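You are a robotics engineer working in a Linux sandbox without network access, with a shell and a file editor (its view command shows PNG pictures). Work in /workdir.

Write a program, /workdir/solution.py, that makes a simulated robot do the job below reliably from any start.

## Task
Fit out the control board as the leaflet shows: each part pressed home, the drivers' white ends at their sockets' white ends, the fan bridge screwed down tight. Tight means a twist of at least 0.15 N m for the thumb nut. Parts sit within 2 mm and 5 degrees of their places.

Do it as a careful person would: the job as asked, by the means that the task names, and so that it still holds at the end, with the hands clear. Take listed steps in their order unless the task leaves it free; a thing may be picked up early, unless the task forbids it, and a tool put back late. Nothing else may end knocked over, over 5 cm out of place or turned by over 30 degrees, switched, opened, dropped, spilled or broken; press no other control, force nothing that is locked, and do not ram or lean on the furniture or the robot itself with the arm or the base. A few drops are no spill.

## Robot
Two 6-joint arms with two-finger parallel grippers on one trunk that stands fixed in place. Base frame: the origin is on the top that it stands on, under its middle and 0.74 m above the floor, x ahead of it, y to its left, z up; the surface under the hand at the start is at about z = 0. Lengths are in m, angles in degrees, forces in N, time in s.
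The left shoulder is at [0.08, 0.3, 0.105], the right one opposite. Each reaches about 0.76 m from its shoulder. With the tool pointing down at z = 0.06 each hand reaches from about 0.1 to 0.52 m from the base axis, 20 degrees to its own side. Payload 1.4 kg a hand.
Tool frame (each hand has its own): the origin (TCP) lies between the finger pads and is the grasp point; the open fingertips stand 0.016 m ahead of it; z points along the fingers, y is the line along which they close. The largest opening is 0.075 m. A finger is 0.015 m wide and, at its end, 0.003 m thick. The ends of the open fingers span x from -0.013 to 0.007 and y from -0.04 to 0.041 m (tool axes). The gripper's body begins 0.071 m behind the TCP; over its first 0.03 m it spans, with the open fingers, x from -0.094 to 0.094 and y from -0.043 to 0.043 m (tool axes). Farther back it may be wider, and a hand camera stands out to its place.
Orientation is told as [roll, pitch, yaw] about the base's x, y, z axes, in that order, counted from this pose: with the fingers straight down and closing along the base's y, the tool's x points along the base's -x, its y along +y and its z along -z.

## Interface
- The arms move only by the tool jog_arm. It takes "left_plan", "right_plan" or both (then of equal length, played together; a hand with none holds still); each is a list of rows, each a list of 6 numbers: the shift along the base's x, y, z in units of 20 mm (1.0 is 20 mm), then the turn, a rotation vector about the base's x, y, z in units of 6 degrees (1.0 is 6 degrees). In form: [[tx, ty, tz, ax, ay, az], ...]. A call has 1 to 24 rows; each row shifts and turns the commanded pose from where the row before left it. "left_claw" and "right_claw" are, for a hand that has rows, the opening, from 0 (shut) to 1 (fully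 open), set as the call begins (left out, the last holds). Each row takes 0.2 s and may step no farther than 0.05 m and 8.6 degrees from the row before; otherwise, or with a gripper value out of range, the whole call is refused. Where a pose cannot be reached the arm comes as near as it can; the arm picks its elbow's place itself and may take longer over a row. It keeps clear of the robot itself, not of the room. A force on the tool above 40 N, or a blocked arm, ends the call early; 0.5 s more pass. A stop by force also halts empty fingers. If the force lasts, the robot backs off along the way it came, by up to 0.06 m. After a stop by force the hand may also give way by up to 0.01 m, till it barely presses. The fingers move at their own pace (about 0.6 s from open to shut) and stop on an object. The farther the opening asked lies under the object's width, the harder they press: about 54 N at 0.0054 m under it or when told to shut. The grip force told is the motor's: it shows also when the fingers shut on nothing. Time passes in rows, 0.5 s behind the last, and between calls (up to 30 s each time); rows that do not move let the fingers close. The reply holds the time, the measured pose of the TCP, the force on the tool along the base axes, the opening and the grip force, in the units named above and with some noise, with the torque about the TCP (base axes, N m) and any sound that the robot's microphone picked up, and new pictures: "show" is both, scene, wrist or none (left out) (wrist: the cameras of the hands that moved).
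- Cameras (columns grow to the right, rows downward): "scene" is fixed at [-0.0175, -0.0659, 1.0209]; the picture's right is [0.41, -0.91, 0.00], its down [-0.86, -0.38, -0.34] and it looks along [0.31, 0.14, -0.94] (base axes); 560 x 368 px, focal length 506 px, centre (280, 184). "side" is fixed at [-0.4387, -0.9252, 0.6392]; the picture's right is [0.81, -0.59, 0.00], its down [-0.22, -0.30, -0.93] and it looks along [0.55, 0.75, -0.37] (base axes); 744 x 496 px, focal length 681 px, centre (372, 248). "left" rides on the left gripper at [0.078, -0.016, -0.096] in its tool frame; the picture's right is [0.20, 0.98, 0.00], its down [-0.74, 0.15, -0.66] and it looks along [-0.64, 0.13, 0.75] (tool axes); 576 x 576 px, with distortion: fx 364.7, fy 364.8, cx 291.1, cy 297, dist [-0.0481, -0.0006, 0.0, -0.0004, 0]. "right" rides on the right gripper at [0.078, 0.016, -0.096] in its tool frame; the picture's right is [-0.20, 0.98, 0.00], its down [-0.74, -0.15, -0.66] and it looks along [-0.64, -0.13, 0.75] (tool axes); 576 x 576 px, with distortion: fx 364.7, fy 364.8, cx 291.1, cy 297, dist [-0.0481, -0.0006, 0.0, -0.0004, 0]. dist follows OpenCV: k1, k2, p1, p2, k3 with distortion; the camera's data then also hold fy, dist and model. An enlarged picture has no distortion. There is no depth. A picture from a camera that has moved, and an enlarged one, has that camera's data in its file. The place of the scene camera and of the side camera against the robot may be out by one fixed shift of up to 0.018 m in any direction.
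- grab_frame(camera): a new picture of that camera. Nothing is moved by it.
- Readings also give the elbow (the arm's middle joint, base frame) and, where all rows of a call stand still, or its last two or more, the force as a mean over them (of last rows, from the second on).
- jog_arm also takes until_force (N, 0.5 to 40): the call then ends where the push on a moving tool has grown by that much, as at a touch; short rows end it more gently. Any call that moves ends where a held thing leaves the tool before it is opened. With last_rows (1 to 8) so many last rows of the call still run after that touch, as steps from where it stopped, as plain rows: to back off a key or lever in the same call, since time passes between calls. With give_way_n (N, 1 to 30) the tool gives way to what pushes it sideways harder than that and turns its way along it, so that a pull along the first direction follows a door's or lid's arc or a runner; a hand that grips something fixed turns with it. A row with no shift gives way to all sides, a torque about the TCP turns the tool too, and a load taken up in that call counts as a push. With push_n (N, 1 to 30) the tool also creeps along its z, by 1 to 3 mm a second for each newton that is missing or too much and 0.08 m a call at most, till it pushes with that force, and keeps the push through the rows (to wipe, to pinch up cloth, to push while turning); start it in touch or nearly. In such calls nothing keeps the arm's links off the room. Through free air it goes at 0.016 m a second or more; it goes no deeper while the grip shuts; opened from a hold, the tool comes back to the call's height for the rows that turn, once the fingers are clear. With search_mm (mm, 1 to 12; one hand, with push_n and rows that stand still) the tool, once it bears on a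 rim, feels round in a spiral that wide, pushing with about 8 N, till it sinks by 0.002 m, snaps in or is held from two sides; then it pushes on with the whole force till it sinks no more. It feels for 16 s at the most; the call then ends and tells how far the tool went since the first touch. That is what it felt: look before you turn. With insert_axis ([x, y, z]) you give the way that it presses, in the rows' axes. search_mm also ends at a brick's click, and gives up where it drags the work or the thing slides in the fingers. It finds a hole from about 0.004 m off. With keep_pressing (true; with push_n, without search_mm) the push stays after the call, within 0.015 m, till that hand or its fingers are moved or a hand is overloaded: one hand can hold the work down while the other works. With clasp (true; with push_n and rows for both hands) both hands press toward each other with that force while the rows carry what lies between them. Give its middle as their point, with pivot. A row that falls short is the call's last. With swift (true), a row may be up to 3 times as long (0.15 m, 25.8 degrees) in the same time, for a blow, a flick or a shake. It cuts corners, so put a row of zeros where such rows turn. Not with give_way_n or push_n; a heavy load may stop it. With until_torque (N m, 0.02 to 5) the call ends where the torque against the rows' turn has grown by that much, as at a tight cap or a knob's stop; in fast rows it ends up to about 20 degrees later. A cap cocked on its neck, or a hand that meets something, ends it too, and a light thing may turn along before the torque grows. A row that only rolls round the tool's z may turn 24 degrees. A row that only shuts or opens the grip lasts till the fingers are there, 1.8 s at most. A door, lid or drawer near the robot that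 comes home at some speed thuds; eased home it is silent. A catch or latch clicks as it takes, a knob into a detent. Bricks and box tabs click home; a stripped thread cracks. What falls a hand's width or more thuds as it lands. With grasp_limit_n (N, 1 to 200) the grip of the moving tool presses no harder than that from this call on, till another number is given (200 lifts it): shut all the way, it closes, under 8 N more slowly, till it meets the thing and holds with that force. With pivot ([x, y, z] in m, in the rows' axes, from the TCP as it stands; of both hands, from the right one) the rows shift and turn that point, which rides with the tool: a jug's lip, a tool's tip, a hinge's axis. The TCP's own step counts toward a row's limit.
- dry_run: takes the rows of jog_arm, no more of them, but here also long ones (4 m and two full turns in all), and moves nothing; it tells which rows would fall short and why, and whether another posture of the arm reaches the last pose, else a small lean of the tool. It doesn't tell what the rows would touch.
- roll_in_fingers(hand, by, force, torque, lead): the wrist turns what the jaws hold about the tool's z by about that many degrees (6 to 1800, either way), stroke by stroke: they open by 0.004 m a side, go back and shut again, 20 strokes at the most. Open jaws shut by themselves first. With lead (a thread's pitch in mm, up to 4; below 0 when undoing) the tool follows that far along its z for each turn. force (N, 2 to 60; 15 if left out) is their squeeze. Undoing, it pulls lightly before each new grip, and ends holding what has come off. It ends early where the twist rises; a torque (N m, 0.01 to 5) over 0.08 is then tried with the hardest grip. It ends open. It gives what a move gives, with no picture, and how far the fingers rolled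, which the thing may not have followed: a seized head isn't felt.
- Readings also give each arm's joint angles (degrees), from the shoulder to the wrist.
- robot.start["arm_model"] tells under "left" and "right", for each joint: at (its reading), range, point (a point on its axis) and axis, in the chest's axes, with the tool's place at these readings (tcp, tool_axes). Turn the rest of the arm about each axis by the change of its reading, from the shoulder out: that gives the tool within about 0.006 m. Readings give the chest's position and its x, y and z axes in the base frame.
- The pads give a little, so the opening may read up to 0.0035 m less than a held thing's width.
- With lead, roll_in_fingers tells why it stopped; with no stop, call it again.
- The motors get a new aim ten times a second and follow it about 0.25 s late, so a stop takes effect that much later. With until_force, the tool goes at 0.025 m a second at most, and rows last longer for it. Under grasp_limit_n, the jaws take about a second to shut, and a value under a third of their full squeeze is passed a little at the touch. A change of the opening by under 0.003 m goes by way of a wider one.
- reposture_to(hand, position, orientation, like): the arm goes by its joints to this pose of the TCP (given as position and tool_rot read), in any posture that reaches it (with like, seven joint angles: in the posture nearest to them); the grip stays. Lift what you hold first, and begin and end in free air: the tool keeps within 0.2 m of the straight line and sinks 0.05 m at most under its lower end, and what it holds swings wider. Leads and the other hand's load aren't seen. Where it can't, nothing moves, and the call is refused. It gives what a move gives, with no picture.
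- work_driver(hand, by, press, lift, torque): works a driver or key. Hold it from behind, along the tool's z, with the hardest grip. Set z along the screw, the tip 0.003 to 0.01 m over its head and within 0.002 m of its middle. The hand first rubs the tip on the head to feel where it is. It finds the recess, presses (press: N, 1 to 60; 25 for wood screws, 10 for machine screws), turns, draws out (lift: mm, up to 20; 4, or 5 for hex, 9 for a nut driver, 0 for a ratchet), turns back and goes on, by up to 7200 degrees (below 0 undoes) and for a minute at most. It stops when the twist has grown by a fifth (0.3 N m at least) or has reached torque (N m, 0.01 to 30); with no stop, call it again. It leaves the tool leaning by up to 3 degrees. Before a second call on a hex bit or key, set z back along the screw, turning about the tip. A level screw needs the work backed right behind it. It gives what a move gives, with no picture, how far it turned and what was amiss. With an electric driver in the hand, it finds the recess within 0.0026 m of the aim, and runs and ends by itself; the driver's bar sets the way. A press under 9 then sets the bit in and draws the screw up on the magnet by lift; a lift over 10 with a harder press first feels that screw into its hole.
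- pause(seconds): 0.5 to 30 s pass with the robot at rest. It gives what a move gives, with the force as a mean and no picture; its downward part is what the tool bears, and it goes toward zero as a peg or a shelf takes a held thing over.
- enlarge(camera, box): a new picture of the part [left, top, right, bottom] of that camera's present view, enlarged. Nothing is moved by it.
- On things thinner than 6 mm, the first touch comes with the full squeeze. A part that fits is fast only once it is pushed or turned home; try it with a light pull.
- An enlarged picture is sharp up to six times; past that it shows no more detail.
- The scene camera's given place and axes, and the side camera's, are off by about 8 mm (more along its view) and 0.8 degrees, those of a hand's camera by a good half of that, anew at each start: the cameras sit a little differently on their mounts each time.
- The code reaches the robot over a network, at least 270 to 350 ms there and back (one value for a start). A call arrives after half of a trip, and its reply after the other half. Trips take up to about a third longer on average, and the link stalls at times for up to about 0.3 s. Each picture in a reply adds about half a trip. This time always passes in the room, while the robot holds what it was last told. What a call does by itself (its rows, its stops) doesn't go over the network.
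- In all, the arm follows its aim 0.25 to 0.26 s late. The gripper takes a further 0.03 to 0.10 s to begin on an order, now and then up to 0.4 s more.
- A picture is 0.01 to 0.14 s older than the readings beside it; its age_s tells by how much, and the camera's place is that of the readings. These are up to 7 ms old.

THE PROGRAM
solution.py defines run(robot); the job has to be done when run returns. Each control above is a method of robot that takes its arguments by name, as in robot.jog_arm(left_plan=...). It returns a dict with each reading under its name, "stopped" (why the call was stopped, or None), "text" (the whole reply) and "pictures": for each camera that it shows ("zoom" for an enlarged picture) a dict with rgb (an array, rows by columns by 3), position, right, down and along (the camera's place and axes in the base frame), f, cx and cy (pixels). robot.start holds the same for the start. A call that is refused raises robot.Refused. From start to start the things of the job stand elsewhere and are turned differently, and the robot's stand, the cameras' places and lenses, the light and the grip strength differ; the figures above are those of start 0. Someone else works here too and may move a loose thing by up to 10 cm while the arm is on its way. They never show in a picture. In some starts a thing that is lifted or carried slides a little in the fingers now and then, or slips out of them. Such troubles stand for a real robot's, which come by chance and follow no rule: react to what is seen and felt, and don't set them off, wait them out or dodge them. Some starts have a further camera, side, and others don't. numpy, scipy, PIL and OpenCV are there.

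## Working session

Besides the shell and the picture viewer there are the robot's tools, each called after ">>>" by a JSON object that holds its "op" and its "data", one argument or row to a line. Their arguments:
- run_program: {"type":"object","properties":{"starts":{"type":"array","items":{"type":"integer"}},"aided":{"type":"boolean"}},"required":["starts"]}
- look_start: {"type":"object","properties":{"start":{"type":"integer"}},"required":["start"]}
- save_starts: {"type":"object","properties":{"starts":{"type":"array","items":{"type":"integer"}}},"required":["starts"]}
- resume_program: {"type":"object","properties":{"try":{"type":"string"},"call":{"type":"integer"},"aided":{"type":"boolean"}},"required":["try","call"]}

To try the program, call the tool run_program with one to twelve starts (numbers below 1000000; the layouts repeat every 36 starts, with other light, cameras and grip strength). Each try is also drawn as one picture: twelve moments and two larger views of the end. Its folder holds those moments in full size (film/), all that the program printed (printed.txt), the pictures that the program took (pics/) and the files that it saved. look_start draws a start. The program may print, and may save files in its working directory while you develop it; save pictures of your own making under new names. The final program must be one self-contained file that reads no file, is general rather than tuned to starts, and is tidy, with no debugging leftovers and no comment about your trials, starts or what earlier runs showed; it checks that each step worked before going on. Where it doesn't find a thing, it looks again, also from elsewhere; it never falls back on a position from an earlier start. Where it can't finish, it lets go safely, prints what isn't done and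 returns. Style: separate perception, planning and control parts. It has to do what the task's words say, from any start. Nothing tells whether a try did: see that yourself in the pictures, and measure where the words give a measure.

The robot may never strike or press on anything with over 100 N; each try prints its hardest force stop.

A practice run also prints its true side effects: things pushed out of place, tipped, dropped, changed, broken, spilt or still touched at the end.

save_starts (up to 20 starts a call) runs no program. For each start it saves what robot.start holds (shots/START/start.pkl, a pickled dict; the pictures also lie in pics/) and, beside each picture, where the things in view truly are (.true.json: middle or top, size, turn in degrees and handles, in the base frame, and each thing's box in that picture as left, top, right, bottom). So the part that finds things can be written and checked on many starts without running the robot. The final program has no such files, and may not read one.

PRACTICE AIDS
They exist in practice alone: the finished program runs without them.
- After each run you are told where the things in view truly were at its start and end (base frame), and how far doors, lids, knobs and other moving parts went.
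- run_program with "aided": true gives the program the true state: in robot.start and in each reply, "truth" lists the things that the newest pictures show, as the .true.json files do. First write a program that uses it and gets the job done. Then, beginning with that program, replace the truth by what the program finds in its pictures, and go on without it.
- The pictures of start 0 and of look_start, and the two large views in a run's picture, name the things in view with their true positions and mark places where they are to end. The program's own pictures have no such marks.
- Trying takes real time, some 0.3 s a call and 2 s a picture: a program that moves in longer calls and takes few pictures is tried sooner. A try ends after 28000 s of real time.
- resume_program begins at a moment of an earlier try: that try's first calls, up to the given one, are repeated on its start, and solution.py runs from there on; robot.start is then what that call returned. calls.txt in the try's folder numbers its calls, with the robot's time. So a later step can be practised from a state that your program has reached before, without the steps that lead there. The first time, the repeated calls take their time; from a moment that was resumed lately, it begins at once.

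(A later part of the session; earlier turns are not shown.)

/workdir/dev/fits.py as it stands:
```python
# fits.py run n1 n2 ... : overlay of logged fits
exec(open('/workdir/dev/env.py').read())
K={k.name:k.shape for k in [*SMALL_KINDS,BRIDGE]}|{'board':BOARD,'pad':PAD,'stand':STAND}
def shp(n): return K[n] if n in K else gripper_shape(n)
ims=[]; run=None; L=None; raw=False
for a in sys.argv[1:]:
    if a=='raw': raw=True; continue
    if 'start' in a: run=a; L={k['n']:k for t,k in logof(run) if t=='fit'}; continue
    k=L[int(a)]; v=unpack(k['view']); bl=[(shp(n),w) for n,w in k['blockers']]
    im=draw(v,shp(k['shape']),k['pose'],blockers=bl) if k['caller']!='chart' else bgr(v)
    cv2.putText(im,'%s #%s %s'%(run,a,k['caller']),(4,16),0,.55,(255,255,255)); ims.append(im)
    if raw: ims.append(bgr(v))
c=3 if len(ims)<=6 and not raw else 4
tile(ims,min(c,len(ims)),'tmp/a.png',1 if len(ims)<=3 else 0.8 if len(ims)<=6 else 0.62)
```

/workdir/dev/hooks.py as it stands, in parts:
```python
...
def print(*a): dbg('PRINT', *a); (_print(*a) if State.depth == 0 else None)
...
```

View /workdir/tmp/a.png

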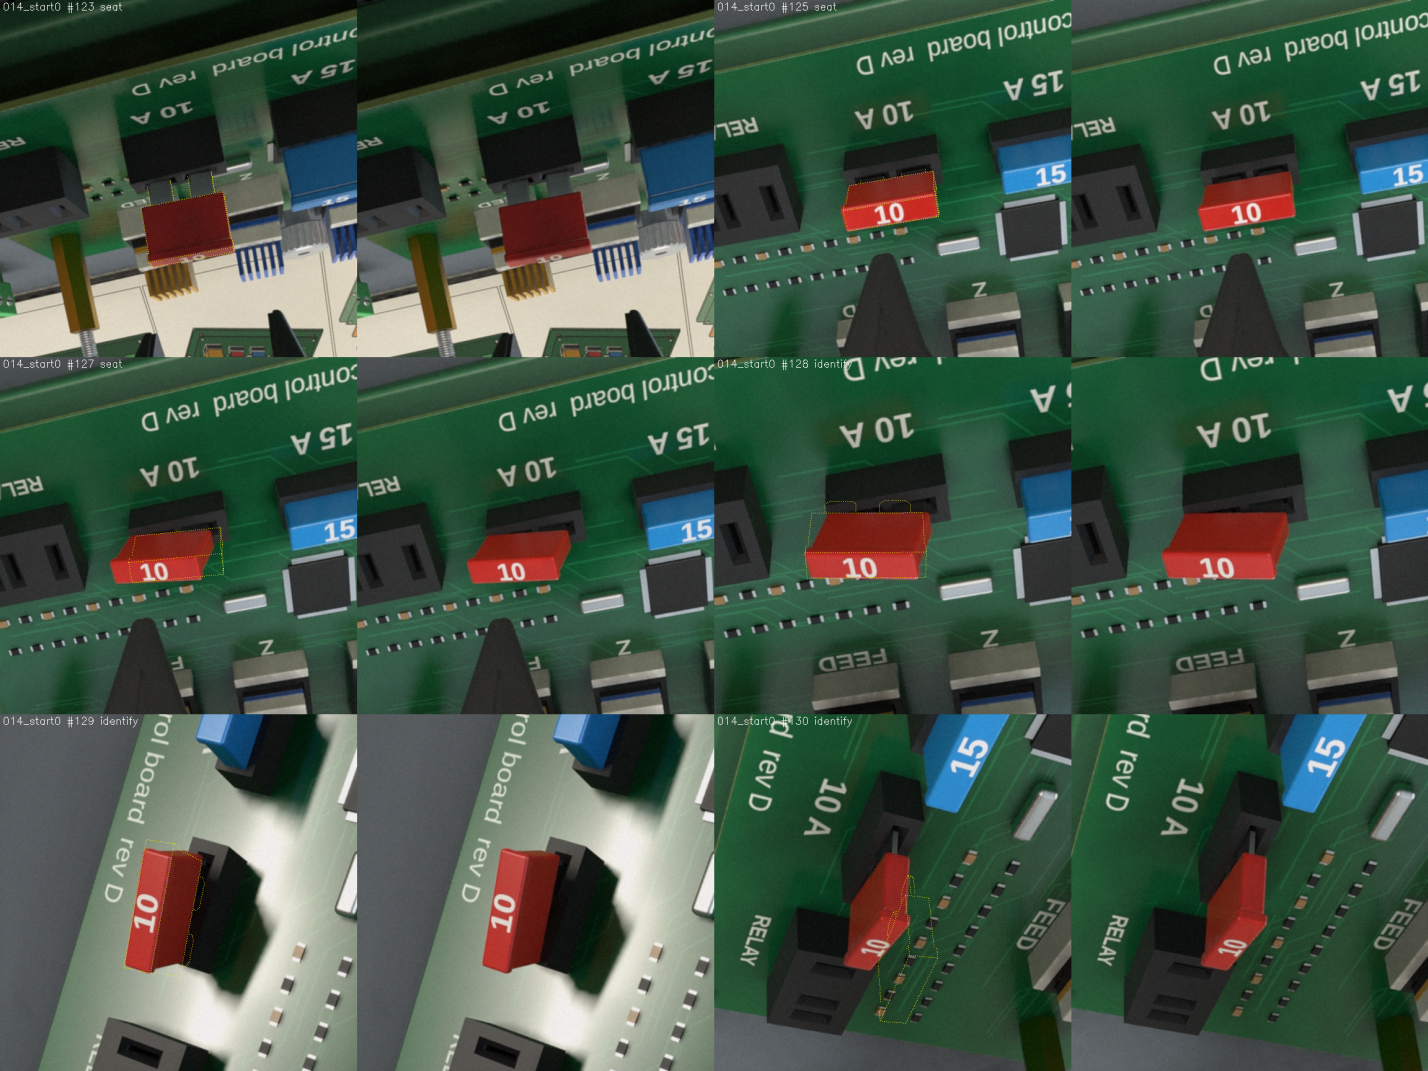

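```bash
cd /workdir; tail -qn1 runs/014_start*/debug.txt; ls runs/014_start4; cat src/46_bench.py
```

```text
 685 1497  END wall 2562 cpu 231
 416  976  END wall 1562 cpu 55
 545 1138  END wall 1809 cpu 77
 868 1962  END wall 3472 cpu 189
calls.txt
debug.txt
film
film.png
log.pkl
pics
printed.txt
solution.py


# ======================================================================================
# Perception: maps of the bench
# ======================================================================================

CELL = 2.0
CELLS = np.stack(np.meshgrid(np.arange(0, 720, CELL), np.arange(-540, 540, CELL), indexing="ij"), -1)
NOWHERE = np.zeros(CELLS.shape[:2], bool)
WORK_AREA = (CELLS[..., 0] > 50) & (CELLS[..., 0] < 590) & (np.abs(CELLS[..., 1]) < 384)


def at_level(height):
    return np.dstack([CELLS, np.full(NOWHERE.shape, float(height))])


def cell_of(points):
    """Row and column of the cells under points."""
    return tuple(np.clip(((points[..., k] - CELLS[0, 0, k]) / CELL + 0.5).astype(int), 0, NOWHERE.shape[k] - 1) for k in (0, 1))


def distance_to(mask):
    return np.minimum(cv2.distanceTransform(np.uint8(~mask), cv2.DIST_L2, 5), 1000) * CELL


def grown(mask, by):
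    return distance_to(mask) <= by if by > 0 else distance_to(~mask) > -by


def hull_of(points):
    corners = cv2.convexHull(np.int32((points[:, :2] - CELLS[0, 0])[:, ::-1] / CELL + 0.5))
    return cv2.fillConvexPoly(np.zeros(NOWHERE.shape, np.uint8), corners, 1) > 0


def regions_of(mask, least):
    """The connected regions of a mask that are larger than so many mm2."""
    _, labels, stats, _ = cv2.connectedComponentsWithStats(np.uint8(mask), connectivity=4)
    return [labels == k for k in np.flatnonzero(stats[:, cv2.CC_STAT_AREA] * CELL ** 2 > least) if k]


def union(masks):
    return np.any([NOWHERE, *masks], axis=0)


def clear_pixels(view, blockers):
    """A mask, a sixth of the picture's size, of where the view isn't blocked."""
    grid = np.stack(np.meshgrid(*(np.arange(0, size, 6.0) for size in view.size)), -1)
    clear = ~view.hidden(grid.reshape(-1, 2), np.inf, blockers).reshape(grid.shape[:2])
    return cv2.erode(np.uint8(clear), np.ones((3, 3)), borderValue=0) > 0


def in_sight(view, clear, points):
    """Which points show in a view with these clear pixels, and not too slantwise."""
    columns, rows = np.moveaxis(np.clip(view.pixels(points) / 6 + 0.5, 0, len(clear) - 1).astype(int), -1, 0)
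    return clear[rows, columns] & (unit(view.camera[:3, 3] - points)[..., 2] > 0.62)


class Chart:
    """A wide view redrawn as a map: what it shows, where the bench is bare, and where leaflets stand."""

    def __init__(self, view, blockers):
        self.view, self.blockers, self.clear = view, blockers, clear_pixels(view, blockers)
        self.shown = in_sight(view, self.clear, at_level(0))
        self.image = image = self.level(0)
        brightness, saturation = image.mean(2), np.ptp(image, axis=2) / (image.max(2) + 1)
        slope = np.sqrt(sum(np.sum(cv2.Sobel(image, cv2.CV_32F, a, 1 - a) ** 2, axis=2) for a in (0, 1)) / 3) / 8
        smooth = self.shown & (slope < 0.035 * brightness + 0.5)
        self.ground = np.percentile(np.r_[brightness[smooth & (saturation < 0.25)], 100], 35)
        dull = (saturation < 0.58) & (brightness > 0.55 * self.ground) & (brightness < 1.4 * self.ground)
        self.pale = self.shown & (brightness > 1.35 * self.ground) & (saturation < 0.3)
        paper = grown(grown(self.pale & (CELLS[..., 0] > 430), 3), -3)
        self.paper = union(hull_of(CELLS[region]) for region in regions_of(grown(grown(paper, -3), 3), 3000))
        self.bare = union(regions_of(smooth & dull & ~self.paper, 800))

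    def level(self, height):
        return sample(self.view.blurred(1.0), self.view.pixels(at_level(height)))

    def shadow(self, corners, height):
        """The cells at this height in whose direction the view shows a thing with these corners."""
        eye = self.view.camera[:3, 3]
        return hull_of(eye + (corners - eye) * (height - eye[2]) / np.minimum(corners[:, 2:] - eye[2], -20))

    def marks(self, kind):
        """How much each cell looks like this kind of part, and the height at which the cells are taken."""
        if kind.colour is None:
            height = kind.shape.hi[:, 2].max()
            grey = self.level(height).mean(2)
            rings = [cv2.warpAffine(grey, np.c_[np.eye(2), offset / CELL], grey.shape[::-1]) for offset in circle(0, 0, 14, 12)]
            ring = np.min(rings, axis=0)
            return np.clip(1 - grey / (ring + 1), 0, 1) * (ring > 1.2 * self.ground), height
        image = self.level(10)
        behind = cv2.medianBlur(np.uint8(image), 25).astype(np.float32)
        apart = np.linalg.norm(image - behind, axis=2) > 0.25 * np.linalg.norm(behind, axis=2)
        return likeness(image, kind.colour) * apart, 10

    def seeds(self, kind, known):
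        """Points where such a part may lie, the likeliest first, away from known things (their corners)."""
        marks, height = self.marks(kind)
        visible = in_sight(self.view, self.clear, at_level(height))
        marked = (marks > 0.3) & visible & ~self.paper & ~grown(union(self.shadow(corners, height) for corners in known), 3)
        usable, seeds = grown(visible, -10) & WORK_AREA, []
        for region in regions_of(grown(marked, 2), 0):
            middle, worth = CELLS[region].mean(0), np.sum(marks[region]) * CELL ** 2
            if np.ptp(CELLS[region], axis=0).max() < 62 and usable[cell_of(middle)] and worth > (35 if kind.colour else 4):
                seeds.append((worth, self.view.on_level(self.view.pixels(np.r_[middle, height]), 10)))
        return [point for _, point in sorted(seeds, key=lambda seed: -seed[0])[:6]]


def top_view(shape, material, heading):
    """A pattern to match a shape by from above: positive on this material, negative round the shape."""
    span = np.arange(-int(shape.reach / 4 + 3), int(shape.reach / 4 + 4)) * 4.0
    grid = np.stack(np.meshgrid(span, span, indexing="ij"), -1)
    face, _ = shape.cast(pose((0, 0, 1e4), rot(EX * 180)) @ pose(rotation=rot(EZ * heading)), grid.reshape(-1, 2) * (1e-4, -1e-4))
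    face = face.reshape(grid.shape[:2])
    inside = (face >= 0) & (shape.face_materials[face] == MATERIAL_INDEX[material])
    other = (cv2.dilate(np.uint8(face >= 0), np.ones((5, 5))) > 0) & ~inside
    return np.float32(inside / inside.sum() - other / other.sum())


@lru_cache(maxsize=None)
def top_views(shape, material):
    return [(heading, top_view(shape, material, heading)) for heading in range(0, 180, 4)]


def find_flat(charts, shape, material):
    """Fits a large flat thing where the charts together show its colour; None if they don't."""
    alike = [chart.pale & ~chart.paper if material == "metal" else likeness(chart.image, material) * chart.shown for chart in charts]
    layer = np.float32(np.sum(alike, axis=0) / np.maximum(np.sum([chart.shown for chart in charts], axis=0), 1))[::2, ::2]
    options = []
    for heading, pattern in top_views(shape, material):
        scores = cv2.filter2D(layer, -1, pattern, borderType=cv2.BORDER_CONSTANT) * WORK_AREA[::2, ::2]
        options.append((scores.max(), heading, CELLS[::2, ::2][np.unravel_index(scores.argmax(), scores.shape)]))
    score, heading, middle = max(options, key=lambda option: option[0])
    if score < 0.45:
        return None
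    starts = [pose((*middle, 0), rot(EZ * (heading + turn))) for turn in (0, 180)]
    footprint = hull_of(apply(starts[0], shape.corners))
    chart = max(charts, key=lambda each: np.sum(each.shown & footprint))
    if np.sum(chart.shown & footprint) < 0.7 * footprint.sum():
        return None
    fits = [fit_shape(chart.view, shape, start, belief((8, 8, 1), (0.4, 0.4, 5)), 8, chart.blockers) for start in starts]
    best = max(fits, key=lambda fit: fit.evidence)
    return best if best.support > 0.45 else None


class Terrain:
    """What may stand on the bench besides the known things: low clutter, and leaflets that lean back."""
    HEIGHT, LEAN = 42.0, np.radians(21)

    def __init__(self):
        self.free, self.shown, self.paper = NOWHERE, NOWHERE, NOWHERE
        self.update()

    def update(self):
        clutter = grown(grown(~self.free, -5), 4)
        tall = clutter & (self.paper | ~self.shown & (CELLS[..., 0] > 470))
        self.to_clutter, self.to_tall = (distance_to(mask) - distance_to(~mask) for mask in (clutter, grown(grown(tall, -8), 8)))

    def take(self, charts, known):
        """Takes in charts, and the corners of the things that are known."""
        explained = union(chart.shadow(corners, 0) & chart.shown for chart in charts for corners in known)
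        explained |= union(hull_of(corners) for corners in known)
        self.free = union([self.free, grown(explained, 8), *(chart.bare for chart in charts)])
        self.shown = union([self.shown, *(chart.shown for chart in charts)])
        self.paper = union([self.paper, *(chart.paper for chart in charts)])
        self.update()

    def gaps(self, points):
        beside, above = self.to_clutter[cell_of(points)], points[..., 2] - self.HEIGHT
        low = np.hypot(np.maximum(beside, 0), np.maximum(above, 0)) + np.minimum(np.maximum(beside, above), 0)
        return np.minimum(low, self.to_tall[cell_of(points - EX * points[..., 2:] * np.tan(self.LEAN))] * np.cos(self.LEAN))


class Bench:
    """All that is known of the bench: the board, the other fixtures by their shapes, the parts and the terrain."""

    def __init__(self):
        self.fixtures, self.parts, self.terrain, self.last_seen = {}, [], Terrain(), {}

    @property
    def board(self):
        return self.fixtures[BOARD]

    def missing(self, kind):
        return sum(each is kind for step in STEPS for _, each, _ in step) - sum(part.kind is kind for part in self.parts)

    def loose(self, kind=None):
        return [part for part in self.parts if not part.home and kind in (None, part.kind)]

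    def add(self, part):
        """Takes in a part; if that makes one too many, it is the nearest of its kind, which has been moved."""
        if not self.missing(part.kind):
            if not self.loose(part.kind):
                return
            self.parts.remove(min(self.loose(part.kind), key=lambda other: np.linalg.norm(other.middle - part.middle)))
        self.parts.append(part)

    def boxes(self, without=()):
        boxes = [box for shape, where in self.fixtures.items() for box in solid_boxes(shape, where)]
        for part in self.parts:
            if part not in without:
                boxes += (solid_boxes if part.kind is BRIDGE else bounding_boxes)(part.kind.shape, part.pose)
        return boxes

    def blockers(self, near, without=()):
        """The shapes that may hide something near a point."""
        things = [(part.kind.shape, part.pose) for part in self.parts if part not in without] + list(self.fixtures.items())
        return [(shape, where) for shape, where in things
                if shape not in without and np.linalg.norm(apply(where, shape.centre) - near) < shape.reach + 60]

    def outlines(self):
        """The corners of each thing."""
        return [part.corners for part in self.parts] + [apply(where, shape.corners) for shape, where in self.fixtures.items()]

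    def level_under(self, point):
        """The height of the table, or of the fixture's broad face that lies under a point."""
        levels = [0.0]
        for shape, where in self.fixtures.items():
            under = (np.abs(apply(inv(where), point) - (shape.lo + shape.hi) / 2) < (shape.hi - shape.lo) / 2)[:, :2].all(1)
            levels += list(shape.hi[under & ((shape.hi - shape.lo)[:, 0] > 100), 2] - shape.lo[:, 2].min())
        return max(levels)

    def ground(self, part):
        """Sets a part's height so that it rests on what is under it, if it nearly does."""
        lowest = part.corners[part.corners[:, 2].argmin()]
        drop = lowest[2] - self.level_under(lowest)
        if abs(drop) < 3.0:
            part.pose = shifted(part.pose, -EZ * drop)
```

```bash
cd /workdir; awk '/> fit right nut/,0' runs/014_start2/debug.txt | cut -c1-190 | head -40; tail -3 runs/014_start4/calls.txt; python3 - <<'E'
import os,glob
for s in (4,):
    fs=sorted(glob.glob(f'/workdir/runs/014_start{s}/pics/*'),key=os.path.getmtime)
    print(len(fs)); 
    t=[os.path.getmtime(f) for f in fs]; print(t[-1]-t[0])
E
```

```text
 469  989  > fit right nut thumb nut [397.5 -72.8  50.6]
 469  989   > advance thumb nut@[ 430. -111.   11.] up[-0.  0.  1.] [397.5 -72.8  50.6]
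 473 1002    inspect #109 [ 4.6  1.  -1.3 -0.3  0.3  1.3] sup 0.65
 473 1002    plan thumb nut@[ 434. -109.   11.] up[-0.  0.  1.]  -> Move(0.2 R w23+11 lean 1>0 final up[0. 0. 1.] org[ 0.  0. 25.])  
 473 1002    > pick thumb nut@[ 434. -109.   11.] up[-0.  0.  1.] Move(0.2 R w23+11 lean 1>0 final up[0. 0. 1.] org[ 0.  0. 25.])
 475 1007      refit #110 [-5.7 -0.7 -2.1  0.2 -0.8 -0.7] sup 0.46
 475 1007     SETBACK in reach_round thumb nut@[ 434. -109.   11.] up[-0.  0.  1.] Move(0.2 R w23+11 lean 1>0 final up[0. 0. 1.] org[ 0.  0. 25.]) : the thumb nut is no longer where it was
 475 1007   PRINT right nut: the thumb nut is no longer where it was; trying again
 475 1007   > recover 
 477 1012   > advance thumb nut@[ 434. -109.   11.] up[-0.  0.  1.] [397.5 -72.8  50.6]
 479 1014    inspect #111 [-4.4 -1.5 -1.7  0.  -0.1 -2.6] sup 0.59
 479 1014    plan thumb nut@[ 430. -111.   11.] up[-0.  0.  1.]  -> Move(0.2 R w23+11 lean 1>0 final up[0. 0. 1.] org[ 0.  0. 25.])  
 479 1014    > pick thumb nut@[ 430. -111.   11.] up[-0.  0.  1.] Move(0.2 R w23+11 lean 1>0 final up[0. 0. 1.] org[ 0.  0. 25.])
 481 1018      refit #112 [-1.2  1.6 -2.2 -0.2 -0.6  0.1] sup 0.46
 481 1018     SETBACK in reach_round thumb nut@[ 430. -111.   11.] up[-0.  0.  1.] Move(0.2 R w23+11 lean 1>0 final up[0. 0. 1.] org[ 0.  0. 25.]) : the thumb nut is no longer where it was
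 481 1018   PRINT right nut: the thumb nut is no longer where it was; trying again
 481 1018   > recover 
 483 1023   > advance thumb nut@[ 430. -111.   11.] up[-0.  0.  1.] [397.5 -72.8  50.6]
 485 1025    inspect #113 [ 0.   0.3 -1.4  0.1 -0.3 -0.5] sup 0.63
 485 1025    plan thumb nut@[ 430. -111.   11.] up[-0.  0.  1.]  -> Move(0.2 R w23+11 lean 1>0 final up[0. 0. 1.] org[ 0.  0. 25.])  
 485 1025    > pick thumb nut@[ 430. -111.   11.] up[-0.  0.  1.] Move(0.2 R w23+11 lean 1>0 final up[0. 0. 1.] org[ 0.  0. 25.])
 487 1028      refit #114 [-1.2  1.6 -2.3 -0.5 -0.5  0.1] sup 0.48
 487 1028     SETBACK in reach_round thumb nut@[ 430. -111.   11.] up[-0.  0.  1.] Move(0.2 R w23+11 lean 1>0 final up[0. 0. 1.] org[ 0.  0. 25.]) : the thumb nut is no longer where it was
 487 1028   PRINT right nut: the thumb nut is no longer where it was; trying again
 487 1028   > recover 
 489 1033   > advance thumb nut@[ 430. -111.   11.] up[-0.  0.  1.] [397.5 -72.8  50.6]
 491 1036    inspect #115 [-0.2  0.4 -1.5  0.1  0.  -0.4] sup 0.63
 491 1036    plan thumb nut@[ 430. -110.   11.] up[-0.  0.  1.]  -> Move(0.2 R w23+11 lean 1>0 final up[0. 0. 1.] org[ 0.  0. 25.])  
 491 1036    > pick thumb nut@[ 430. -110.   11.] up[-0.  0.  1.] Move(0.2 R w23+11 lean 1>0 final up[0. 0. 1.] org[ 0.  0. 25.])
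 493 1039      refit #116 [-1.1  1.  -2.1  0.  -0.4 -0.1] sup 0.45
 493 1039     SETBACK in reach_round thumb nut@[ 430. -110.   11.] up[-0.  0.  1.] Move(0.2 R w23+11 lean 1>0 final up[0. 0. 1.] org[ 0.  0. 25.]) : the thumb nut is no longer where it was
 493 1039   PRINT right nut: the thumb nut is no longer where it was; trying again
 493 1039   > recover 
 495 1044   > advance thumb nut@[ 430. -110.   11.] up[-0.  0.  1.] [397.5 -72.8  50.6]
 497 1046    inspect #117 [ 0.7 -0.9 -1.4 -0.   0.  -0.3] sup 0.63
 497 1046    plan thumb nut@[ 431. -111.   11.] up[-0.  0.  1.]  -> Move(0.2 R w23+11 lean 1>0 final up[0. 0. 1.] org[ 0.  0. 25.])  
 497 1046    > pick thumb nut@[ 431. -111.   11.] up[-0.  0.  1.] Move(0.2 R w23+11 lean 1>0 final up[0. 0. 1.] org[ 0.  0. 25.])
 499 1050      refit #118 [-1.   1.  -2.3 -0.7 -0.4 -0.1] sup 0.48
 499 1050     SETBACK in reach_round thumb nut@[ 431. -111.   11.] up[-0.  0.  1.] Move(0.2 R w23+11 lean 1>0 final up[0. 0. 1.] org[ 0.  0. 25.]) : the thumb nut is no longer where it was
 499 1050   PRINT right nut: the thumb nut is no longer where it was; trying again
866 1955.8 s enlarge
867 1957.6 s jog_arm
868 1961.7 s jog_arm
410
0.0
```

```bash
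cd /workdir; python3 dev/fits.py raw 014_start2 109 110 111 112 2>&1 | tail -3; cat src/30_fit.py
```

```text
# ======================================================================================
# Perception: pictures and fitting shapes to them
# ======================================================================================

COLOUR_WEIGHT = 0.3


class View:
    """An undistorted picture and the pose of the camera that took it."""

    def __init__(self, picture, camera):
        self.rgb = picture["rgb"].astype(np.float32)
        self.f, self.centre = float(picture["f"]), np.array([picture["cx"], picture["cy"]], float) - 0.5
        self.camera = camera
        self.size = np.array(self.rgb.shape[1::-1])
        self._blurred = {}

    def blurred(self, sigma):
        if sigma not in self._blurred:
            self._blurred[sigma] = cv2.GaussianBlur(self.rgb, (0, 0), sigma)
        return self._blurred[sigma]

    def pixels(self, points):
        local = apply(inv(self.camera), points)
        return self.centre + self.f * local[..., :2] / np.maximum(local[..., 2:], 1.0)

    def depth(self, point):
        return float(apply(inv(self.camera), point)[2])

    def slopes(self, pixels):
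        return (pixels - self.centre) / self.f

    def rays(self, pixels):
        slopes = self.slopes(np.asarray(pixels, float))
        return np.concatenate([slopes, np.ones_like(slopes[..., :1])], -1) @ self.camera[:3, :3].T

    def on_level(self, pixels, height):
        rays = self.rays(pixels)
        return self.camera[:3, 3] + rays * (height - self.camera[2, 3]) / np.minimum(rays[..., 2:], -1e-3)

    def contains(self, pixels, margin=0.0):
        return np.all((pixels >= margin) & (pixels <= self.size - 1 - margin), axis=-1)

    def hidden(self, pixels, depths, blockers):
        """Which pixels show one of the blockers (shape, pose) in front of these depths."""
        out = np.zeros(len(pixels), bool)
        for shape, where in blockers:
            out |= shape.cast(inv(self.camera) @ where, self.slopes(pixels))[1] < depths
        return out


def camera_pose(picture):
    axes = np.column_stack([picture[k] for k in ("right", "down", "along")])
    return pose(np.array(picture["position"]) * 1000, Rotation.from_matrix(axes).as_matrix())


def sample(image, pixels):
    pixels = pixels.astype(np.float32)
    return cv2.remap(image, pixels[..., 0], pixels[..., 1], cv2.INTER_LINEAR, borderMode=cv2.BORDER_REPLICATE)


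class Outline:
    """Points on the edges of a shape that a view shows, and the materials on either side."""

    def __init__(self, view, shape, where, spacing, blockers=(), coarse=False):
        in_camera = inv(view.camera) @ where
        eye = inv(in_camera)[:3, 3]
        facing = (shape.face_normals @ eye > shape.face_offsets)[shape.edge_faces]
        shown = np.where(shape.smooth, facing[:, 0] != facing[:, 1], facing.any(1))
        shown = np.where(shape.decal, facing[:, 1], shown) & ~(shape.fine & coarse)
        ends = view.pixels(apply(where, shape.ends))
        shown &= (ends.max(1) > 0).all(1) & (ends.min(1) < view.size).all(1)
        along = ends[:, 1] - ends[:, 0]
        wanted = np.minimum(np.linalg.norm(along, axis=1), 2000) * shown / spacing
        counts = np.diff(np.floor(np.r_[0, np.cumsum(wanted)] + 0.5)).astype(int)
        edge = np.repeat(np.arange(len(counts)), counts)
        share = (np.arange(len(edge)) - np.repeat(np.cumsum(counts) - counts, counts) + 0.5) / counts[edge]
        points = shape.edge_points(edge, share, eye)
        pixels = view.pixels(apply(where, points))
        inside = view.contains(pixels, 3)
        edge, share, points, pixels = edge[inside], share[inside], points[inside], pixels[inside]
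        depths = apply(in_camera, points)[:, 2]
        normals = unit(along[edge][:, ::-1] * [1, -1])
        aside = normals * (0.5 + 0.5 * shape.radius[edge] * view.f / depths)[:, None]
        face, depth = shape.cast(in_camera, view.slopes(np.concatenate([pixels - aside, pixels + aside])))
        face, depth = face.reshape(2, -1), depth.reshape(2, -1)
        own = (face // shape.faces_each == shape.edge_faces[edge, 0] // shape.faces_each) & (face >= 0)
        keep = own.any(0) & (own | (depth > depths - 0.6)).all(0)
        materials = np.where(face >= 0, shape.face_materials[face], 0)
        parallel = np.sum(shape.face_normals[face[0]] * shape.face_normals[face[1]], axis=1) > 0.9
        keep &= ~((materials[0] == materials[1]) & parallel)
        keep[keep] = ~view.hidden(pixels[keep], depths[keep] - 0.5, blockers)
        self.edge, self.share, self.points = edge[keep], share[keep], points[keep]
        self.pixels, self.normals, self.materials = pixels[keep], normals[keep], materials[:, keep]

    def __len__(self):
        return len(self.edge)

    def responses(self, view, span, step):
        """How much the picture looks like each edge at offsets across it, and its plain slope."""
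        offsets = np.arange(-span - 3, span + 4) * step
        spots = self.pixels[:, None] + self.normals[:, None] * offsets[:, None]
        along = (self.normals[:, ::-1] * [1, -1])[:, None] * 1.5 * step
        image = view.blurred(0.7 * step)
        colour = (sample(image, spots - along) + sample(image, spots) + sample(image, spots + along)) / 3
        slope = (colour[:, 4:-2] - colour[:, 2:-4])
        mean = (colour[:, :-6] + colour[:, 6:] + colour[:, 3:-3]) / 3
        level = np.linalg.norm(mean, axis=2) + 60
        hue = unit(mean + 4)
        shade = np.sum(slope * hue, axis=2)
        tint = slope - shade[..., None] * hue
        before, after = self.materials
        order = np.sign(SHADE_RANK[after] - SHADE_RANK[before]) * (np.abs(SHADE_RANK[after] - SHADE_RANK[before]) > 1)
        change = HUES[after] - HUES[before]
        change = unit(change) * (np.linalg.norm(change, axis=1, keepdims=True) > 0.12)
        shade = np.where(order[:, None] == 0, np.abs(shade), np.maximum(shade * order[:, None], -0.25 * shade * order[:, None]))
        tinted = np.einsum("pok,pk->po", tint, change)
        tinted = np.where(change.any(1)[:, None], tinted, 0.5 * np.linalg.norm(tint, axis=2))
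        return np.maximum(shade + 2.0 * tinted, 0) / level, np.linalg.norm(slope, axis=2)

    def candidates(self, view, span, step, count=3):
        """Offsets in pixels of the likeliest edges near each point, and their strengths (0 to 1)."""
        response, slope = self.responses(view, span + 1, step)
        peaks = (slope[:, 1:-1] >= slope[:, :-2]) & (slope[:, 1:-1] > slope[:, 2:])
        strength = response[:, 1:-1] * peaks
        best = np.argsort(-strength, axis=1)[:, :count]
        left, middle, right = (np.take_along_axis(slope, best + k, 1) for k in range(3))
        offsets = best - span + np.clip(0.5 * (right - left) / np.maximum(2 * middle - left - right, 1e-6), -0.5, 0.5)
        strength = np.take_along_axis(strength, best, 1) ** 2
        return offsets * step, strength / (strength + 0.07 ** 2)

    def jacobian(self, view, where):
        """Pixels across each edge per mm of shift and per degree of turn of the shape."""
        lever = self.points @ where[:3, :3].T
        local = apply(inv(view.camera), lever + where[:3, 3])
        sideways = np.sum(self.normals * local[:, :2], axis=1) / local[:, 2]
        gradient = (np.c_[self.normals, -sideways] * view.f / local[:, 2:]) @ view.camera[:3, :3].T
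        return np.c_[gradient, np.radians(np.cross(lever, gradient))]


@dataclass
class Fit:
    """A fitted pose, its information matrix, and how well the picture bears it out."""
    pose: np.ndarray
    information: np.ndarray
    support: float = 0.0
    evidence: float = 0.0
    points: int = 0

    def spread(self):
        return np.sqrt(np.diag(np.linalg.inv(self.information)))


def belief(shift, turn):
    """Information matrix of a pose that is known to within so many mm and degrees."""
    return np.diag(np.r_[np.broadcast_to(shift, 3), np.broadcast_to(turn, 3)] ** -2.0)


def fit_shape(view, shape, start, prior, reach=1.5, blockers=(), expected=None, quick=False):
    """Moves a shape from its start pose till its edges lie on the picture's, up to `reach` mm away."""
    expected = start if expected is None else expected
    scale = view.f / max(view.depth(apply(start, shape.centre)), 60.0)
    ranges = [max(reach * scale, 3.0)]
    while ranges[-1] > 4.0:
        ranges.append(ranges[-1] / (2.5 if quick else 2.0))
    where, information = start, prior
    for search in ranges + ([] if quick else [2.5]):
        step = max(1, int(round(search / 7)))
        outline = Outline(view, shape, where, 7.0 if quick or step > 1 else 4.0, blockers, coarse=search > 1.2 * scale)
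        if len(outline) < 12:
            return Fit(where, prior)
        offsets, strengths = outline.candidates(view, int(np.ceil(search / step)), step)
        J = outline.jacobian(view, where)
        bias, move = difference(expected, where), np.zeros(6)
        for width in np.maximum(search * np.array([0.6, 0.45, 0.35, 0.25, 0.2]), 0.6):
            misses = offsets - (J @ move)[:, None]
            weights = strengths * np.exp(-0.5 * (misses / width) ** 2)
            total = weights.sum(1)
            target = (weights * offsets).sum(1) / (total + 1e-9)
            weight = total / (total + 0.25) / (4 * width) ** 2
            information = J.T @ (J * weight[:, None]) + prior
            move = np.linalg.solve(information, J.T @ (weight * target) + prior @ bias)
        where = nudged(where, move)
    misses = offsets - (J @ move)[:, None]
    found = (strengths * np.exp(-0.5 * (misses / 1.2) ** 2)).max(1)
    contrast = outline.materials[0] != outline.materials[1]
    length = (7.0 if quick else 4.0) / scale
    evidence = length * np.sum(found - np.where(contrast, 0.45, 0.2))
    return Fit(where, information, float(found[contrast].mean()) if contrast.any() else 0.0, evidence, len(outline))


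def likeness(rgb, material):
    """How much each colour looks like the material, whatever its shading (0 to 1)."""
    colour = np.float32(MATERIALS[material][0])
    tint, wanted = rgb - rgb.mean(-1, keepdims=True), colour - colour.mean()
    strength = np.linalg.norm(tint, axis=-1)
    off_hue = np.degrees(np.arccos(np.clip(tint @ unit(wanted) / (strength + 1e-3), -1, 1)))
    saturation = strength / (np.linalg.norm(rgb, axis=-1) + 25) / (np.linalg.norm(wanted) / np.linalg.norm(colour))
    return np.clip((24 - off_hue) / 10, 0, 1) * np.clip((saturation - 0.35) / 0.2, 0, 1)


def covered(view, shape, where, spacing):
    """Pixels on a grid that the shape covers, their materials and their depths."""
    corners = view.pixels(apply(where, shape.corners))
    lo, hi = np.maximum(corners.min(0), 0), np.minimum(corners.max(0), view.size - 1)
    grid = np.stack(np.meshgrid(*(np.arange(np.ceil(a / spacing), b / spacing) for a, b in zip(lo, hi))), -1)
    grid = grid.reshape(-1, 2) * spacing
    face, depth = shape.cast(inv(view.camera) @ where, view.slopes(grid))
    return grid[face >= 0], shape.face_materials[face[face >= 0]], depth[face >= 0]


def colour_evidence(view, kind, where, blockers=()):
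    """Area in mm2 of the picture whose colour speaks for the part being there, less that against."""
    if kind.colour is None:
        return 0.0
    scale = view.f / view.depth(apply(where, kind.shape.centre))
    pixels, materials, depths = covered(view, kind.shape, where, 0.6 * scale)
    seen = ~view.hidden(pixels, depths, blockers)
    if not seen.any():
        return 0.0
    alike = likeness(sample(view.blurred(0.7), pixels[None, seen])[0], kind.colour)
    body = materials[seen] == MATERIAL_INDEX[kind.colour]
    return 0.36 * float(np.sum(np.where(body, 1.3 * alike - 0.3, 0.3 - 0.8 * alike)))


def search_shape(view, shape, colour, centre, rotations, radius, blockers=(), keep=8):
    """Slides a shape, in each rotation, over the picture round a point; the best poses first."""
    depth, grain = view.depth(centre), max(shape.reach / 45, 1.0)
    zoom = min(2.0 / grain * depth / view.f, 1.0)
    slide, half = int(radius * zoom * view.f / depth), int((radius + shape.reach * 1.2 + 3) * zoom * view.f / depth)
    corner = view.pixels(centre) - half / zoom
    grid = np.stack(np.meshgrid(*2 * [np.arange(2 * half + 1)]), -1) / zoom + corner
    image = sample(view.blurred(round(max(0.45 / zoom, 0.5), 1)), grid)
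    usable = view.contains(grid)
    usable &= ~view.hidden(grid.reshape(-1, 2), depth + 10, blockers).reshape(usable.shape)
    level = np.linalg.norm(cv2.blur(image, (5, 5)), axis=2) + 60
    dx, dy = (cv2.Sobel(image, cv2.CV_32F, a, 1 - a) / 4 for a in (1, 0))
    angles = np.radians(np.arange(8) * 22.5)
    slopes = np.array([np.linalg.norm(dx * np.cos(a) + dy * np.sin(a), axis=2) / level for a in angles], np.float32)
    slopes = np.maximum(slopes - 0.7 * np.roll(slopes, 4, axis=0), 0) ** 2
    maps = [cv2.GaussianBlur(cv2.dilate(s / (s + 0.1 ** 2), np.ones((2, 2))), (0, 0), 0.8) - 0.3 for s in slopes]
    alike = likeness(image, colour) if colour else np.full(usable.shape, 0.375)
    maps = np.array(maps + [1.3 * alike - 0.3, 0.3 - 0.8 * alike], np.float32) * usable
    windows = sliding_window_view(maps, (2 * slide + 1, 2 * slide + 1), axis=(1, 2))
    found, pitch = [], 1.5 * grain * view.f / depth
    for rotation in rotations:
        where = pose(centre - rotation @ shape.centre, rotation)
        outline = Outline(view, shape, where, pitch, coarse=True)
        inner, materials, _ = covered(view, shape, where, pitch if colour else 99)
        direction = np.round(np.degrees(np.arctan2(outline.normals[:, 1], outline.normals[:, 0])) / 22.5).astype(int) % 8
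        layer = np.r_[direction, np.where(materials == MATERIAL_INDEX.get(colour), 8, 9)]
        weights = np.r_[np.where(outline.materials[0] == outline.materials[1], 0.8, 1.5), np.full(len(inner), 2.25 * COLOUR_WEIGHT)]
        spots = np.round((np.concatenate([outline.pixels, inner]) - corner) * zoom).astype(int) - slide
        spots = np.clip(spots, 0, windows.shape[1] - 1)
        score = np.tensordot(np.float32(weights), windows[layer, spots[:, 1], spots[:, 0]], 1)
        row, column = np.unravel_index(score.argmax(), score.shape)
        shift = view.camera[:3, :2] @ (np.array([column, row]) - slide) / zoom * depth / view.f
        found.append((float(score.max()), shifted(where, shift)))
    found.sort(key=lambda item: -item[0])
    best = []
    for _, where in found:
        if len(best) < keep and all(pose_gap(where, other)[1] > 25 for other in best):
            best.append(where)
    return best
```

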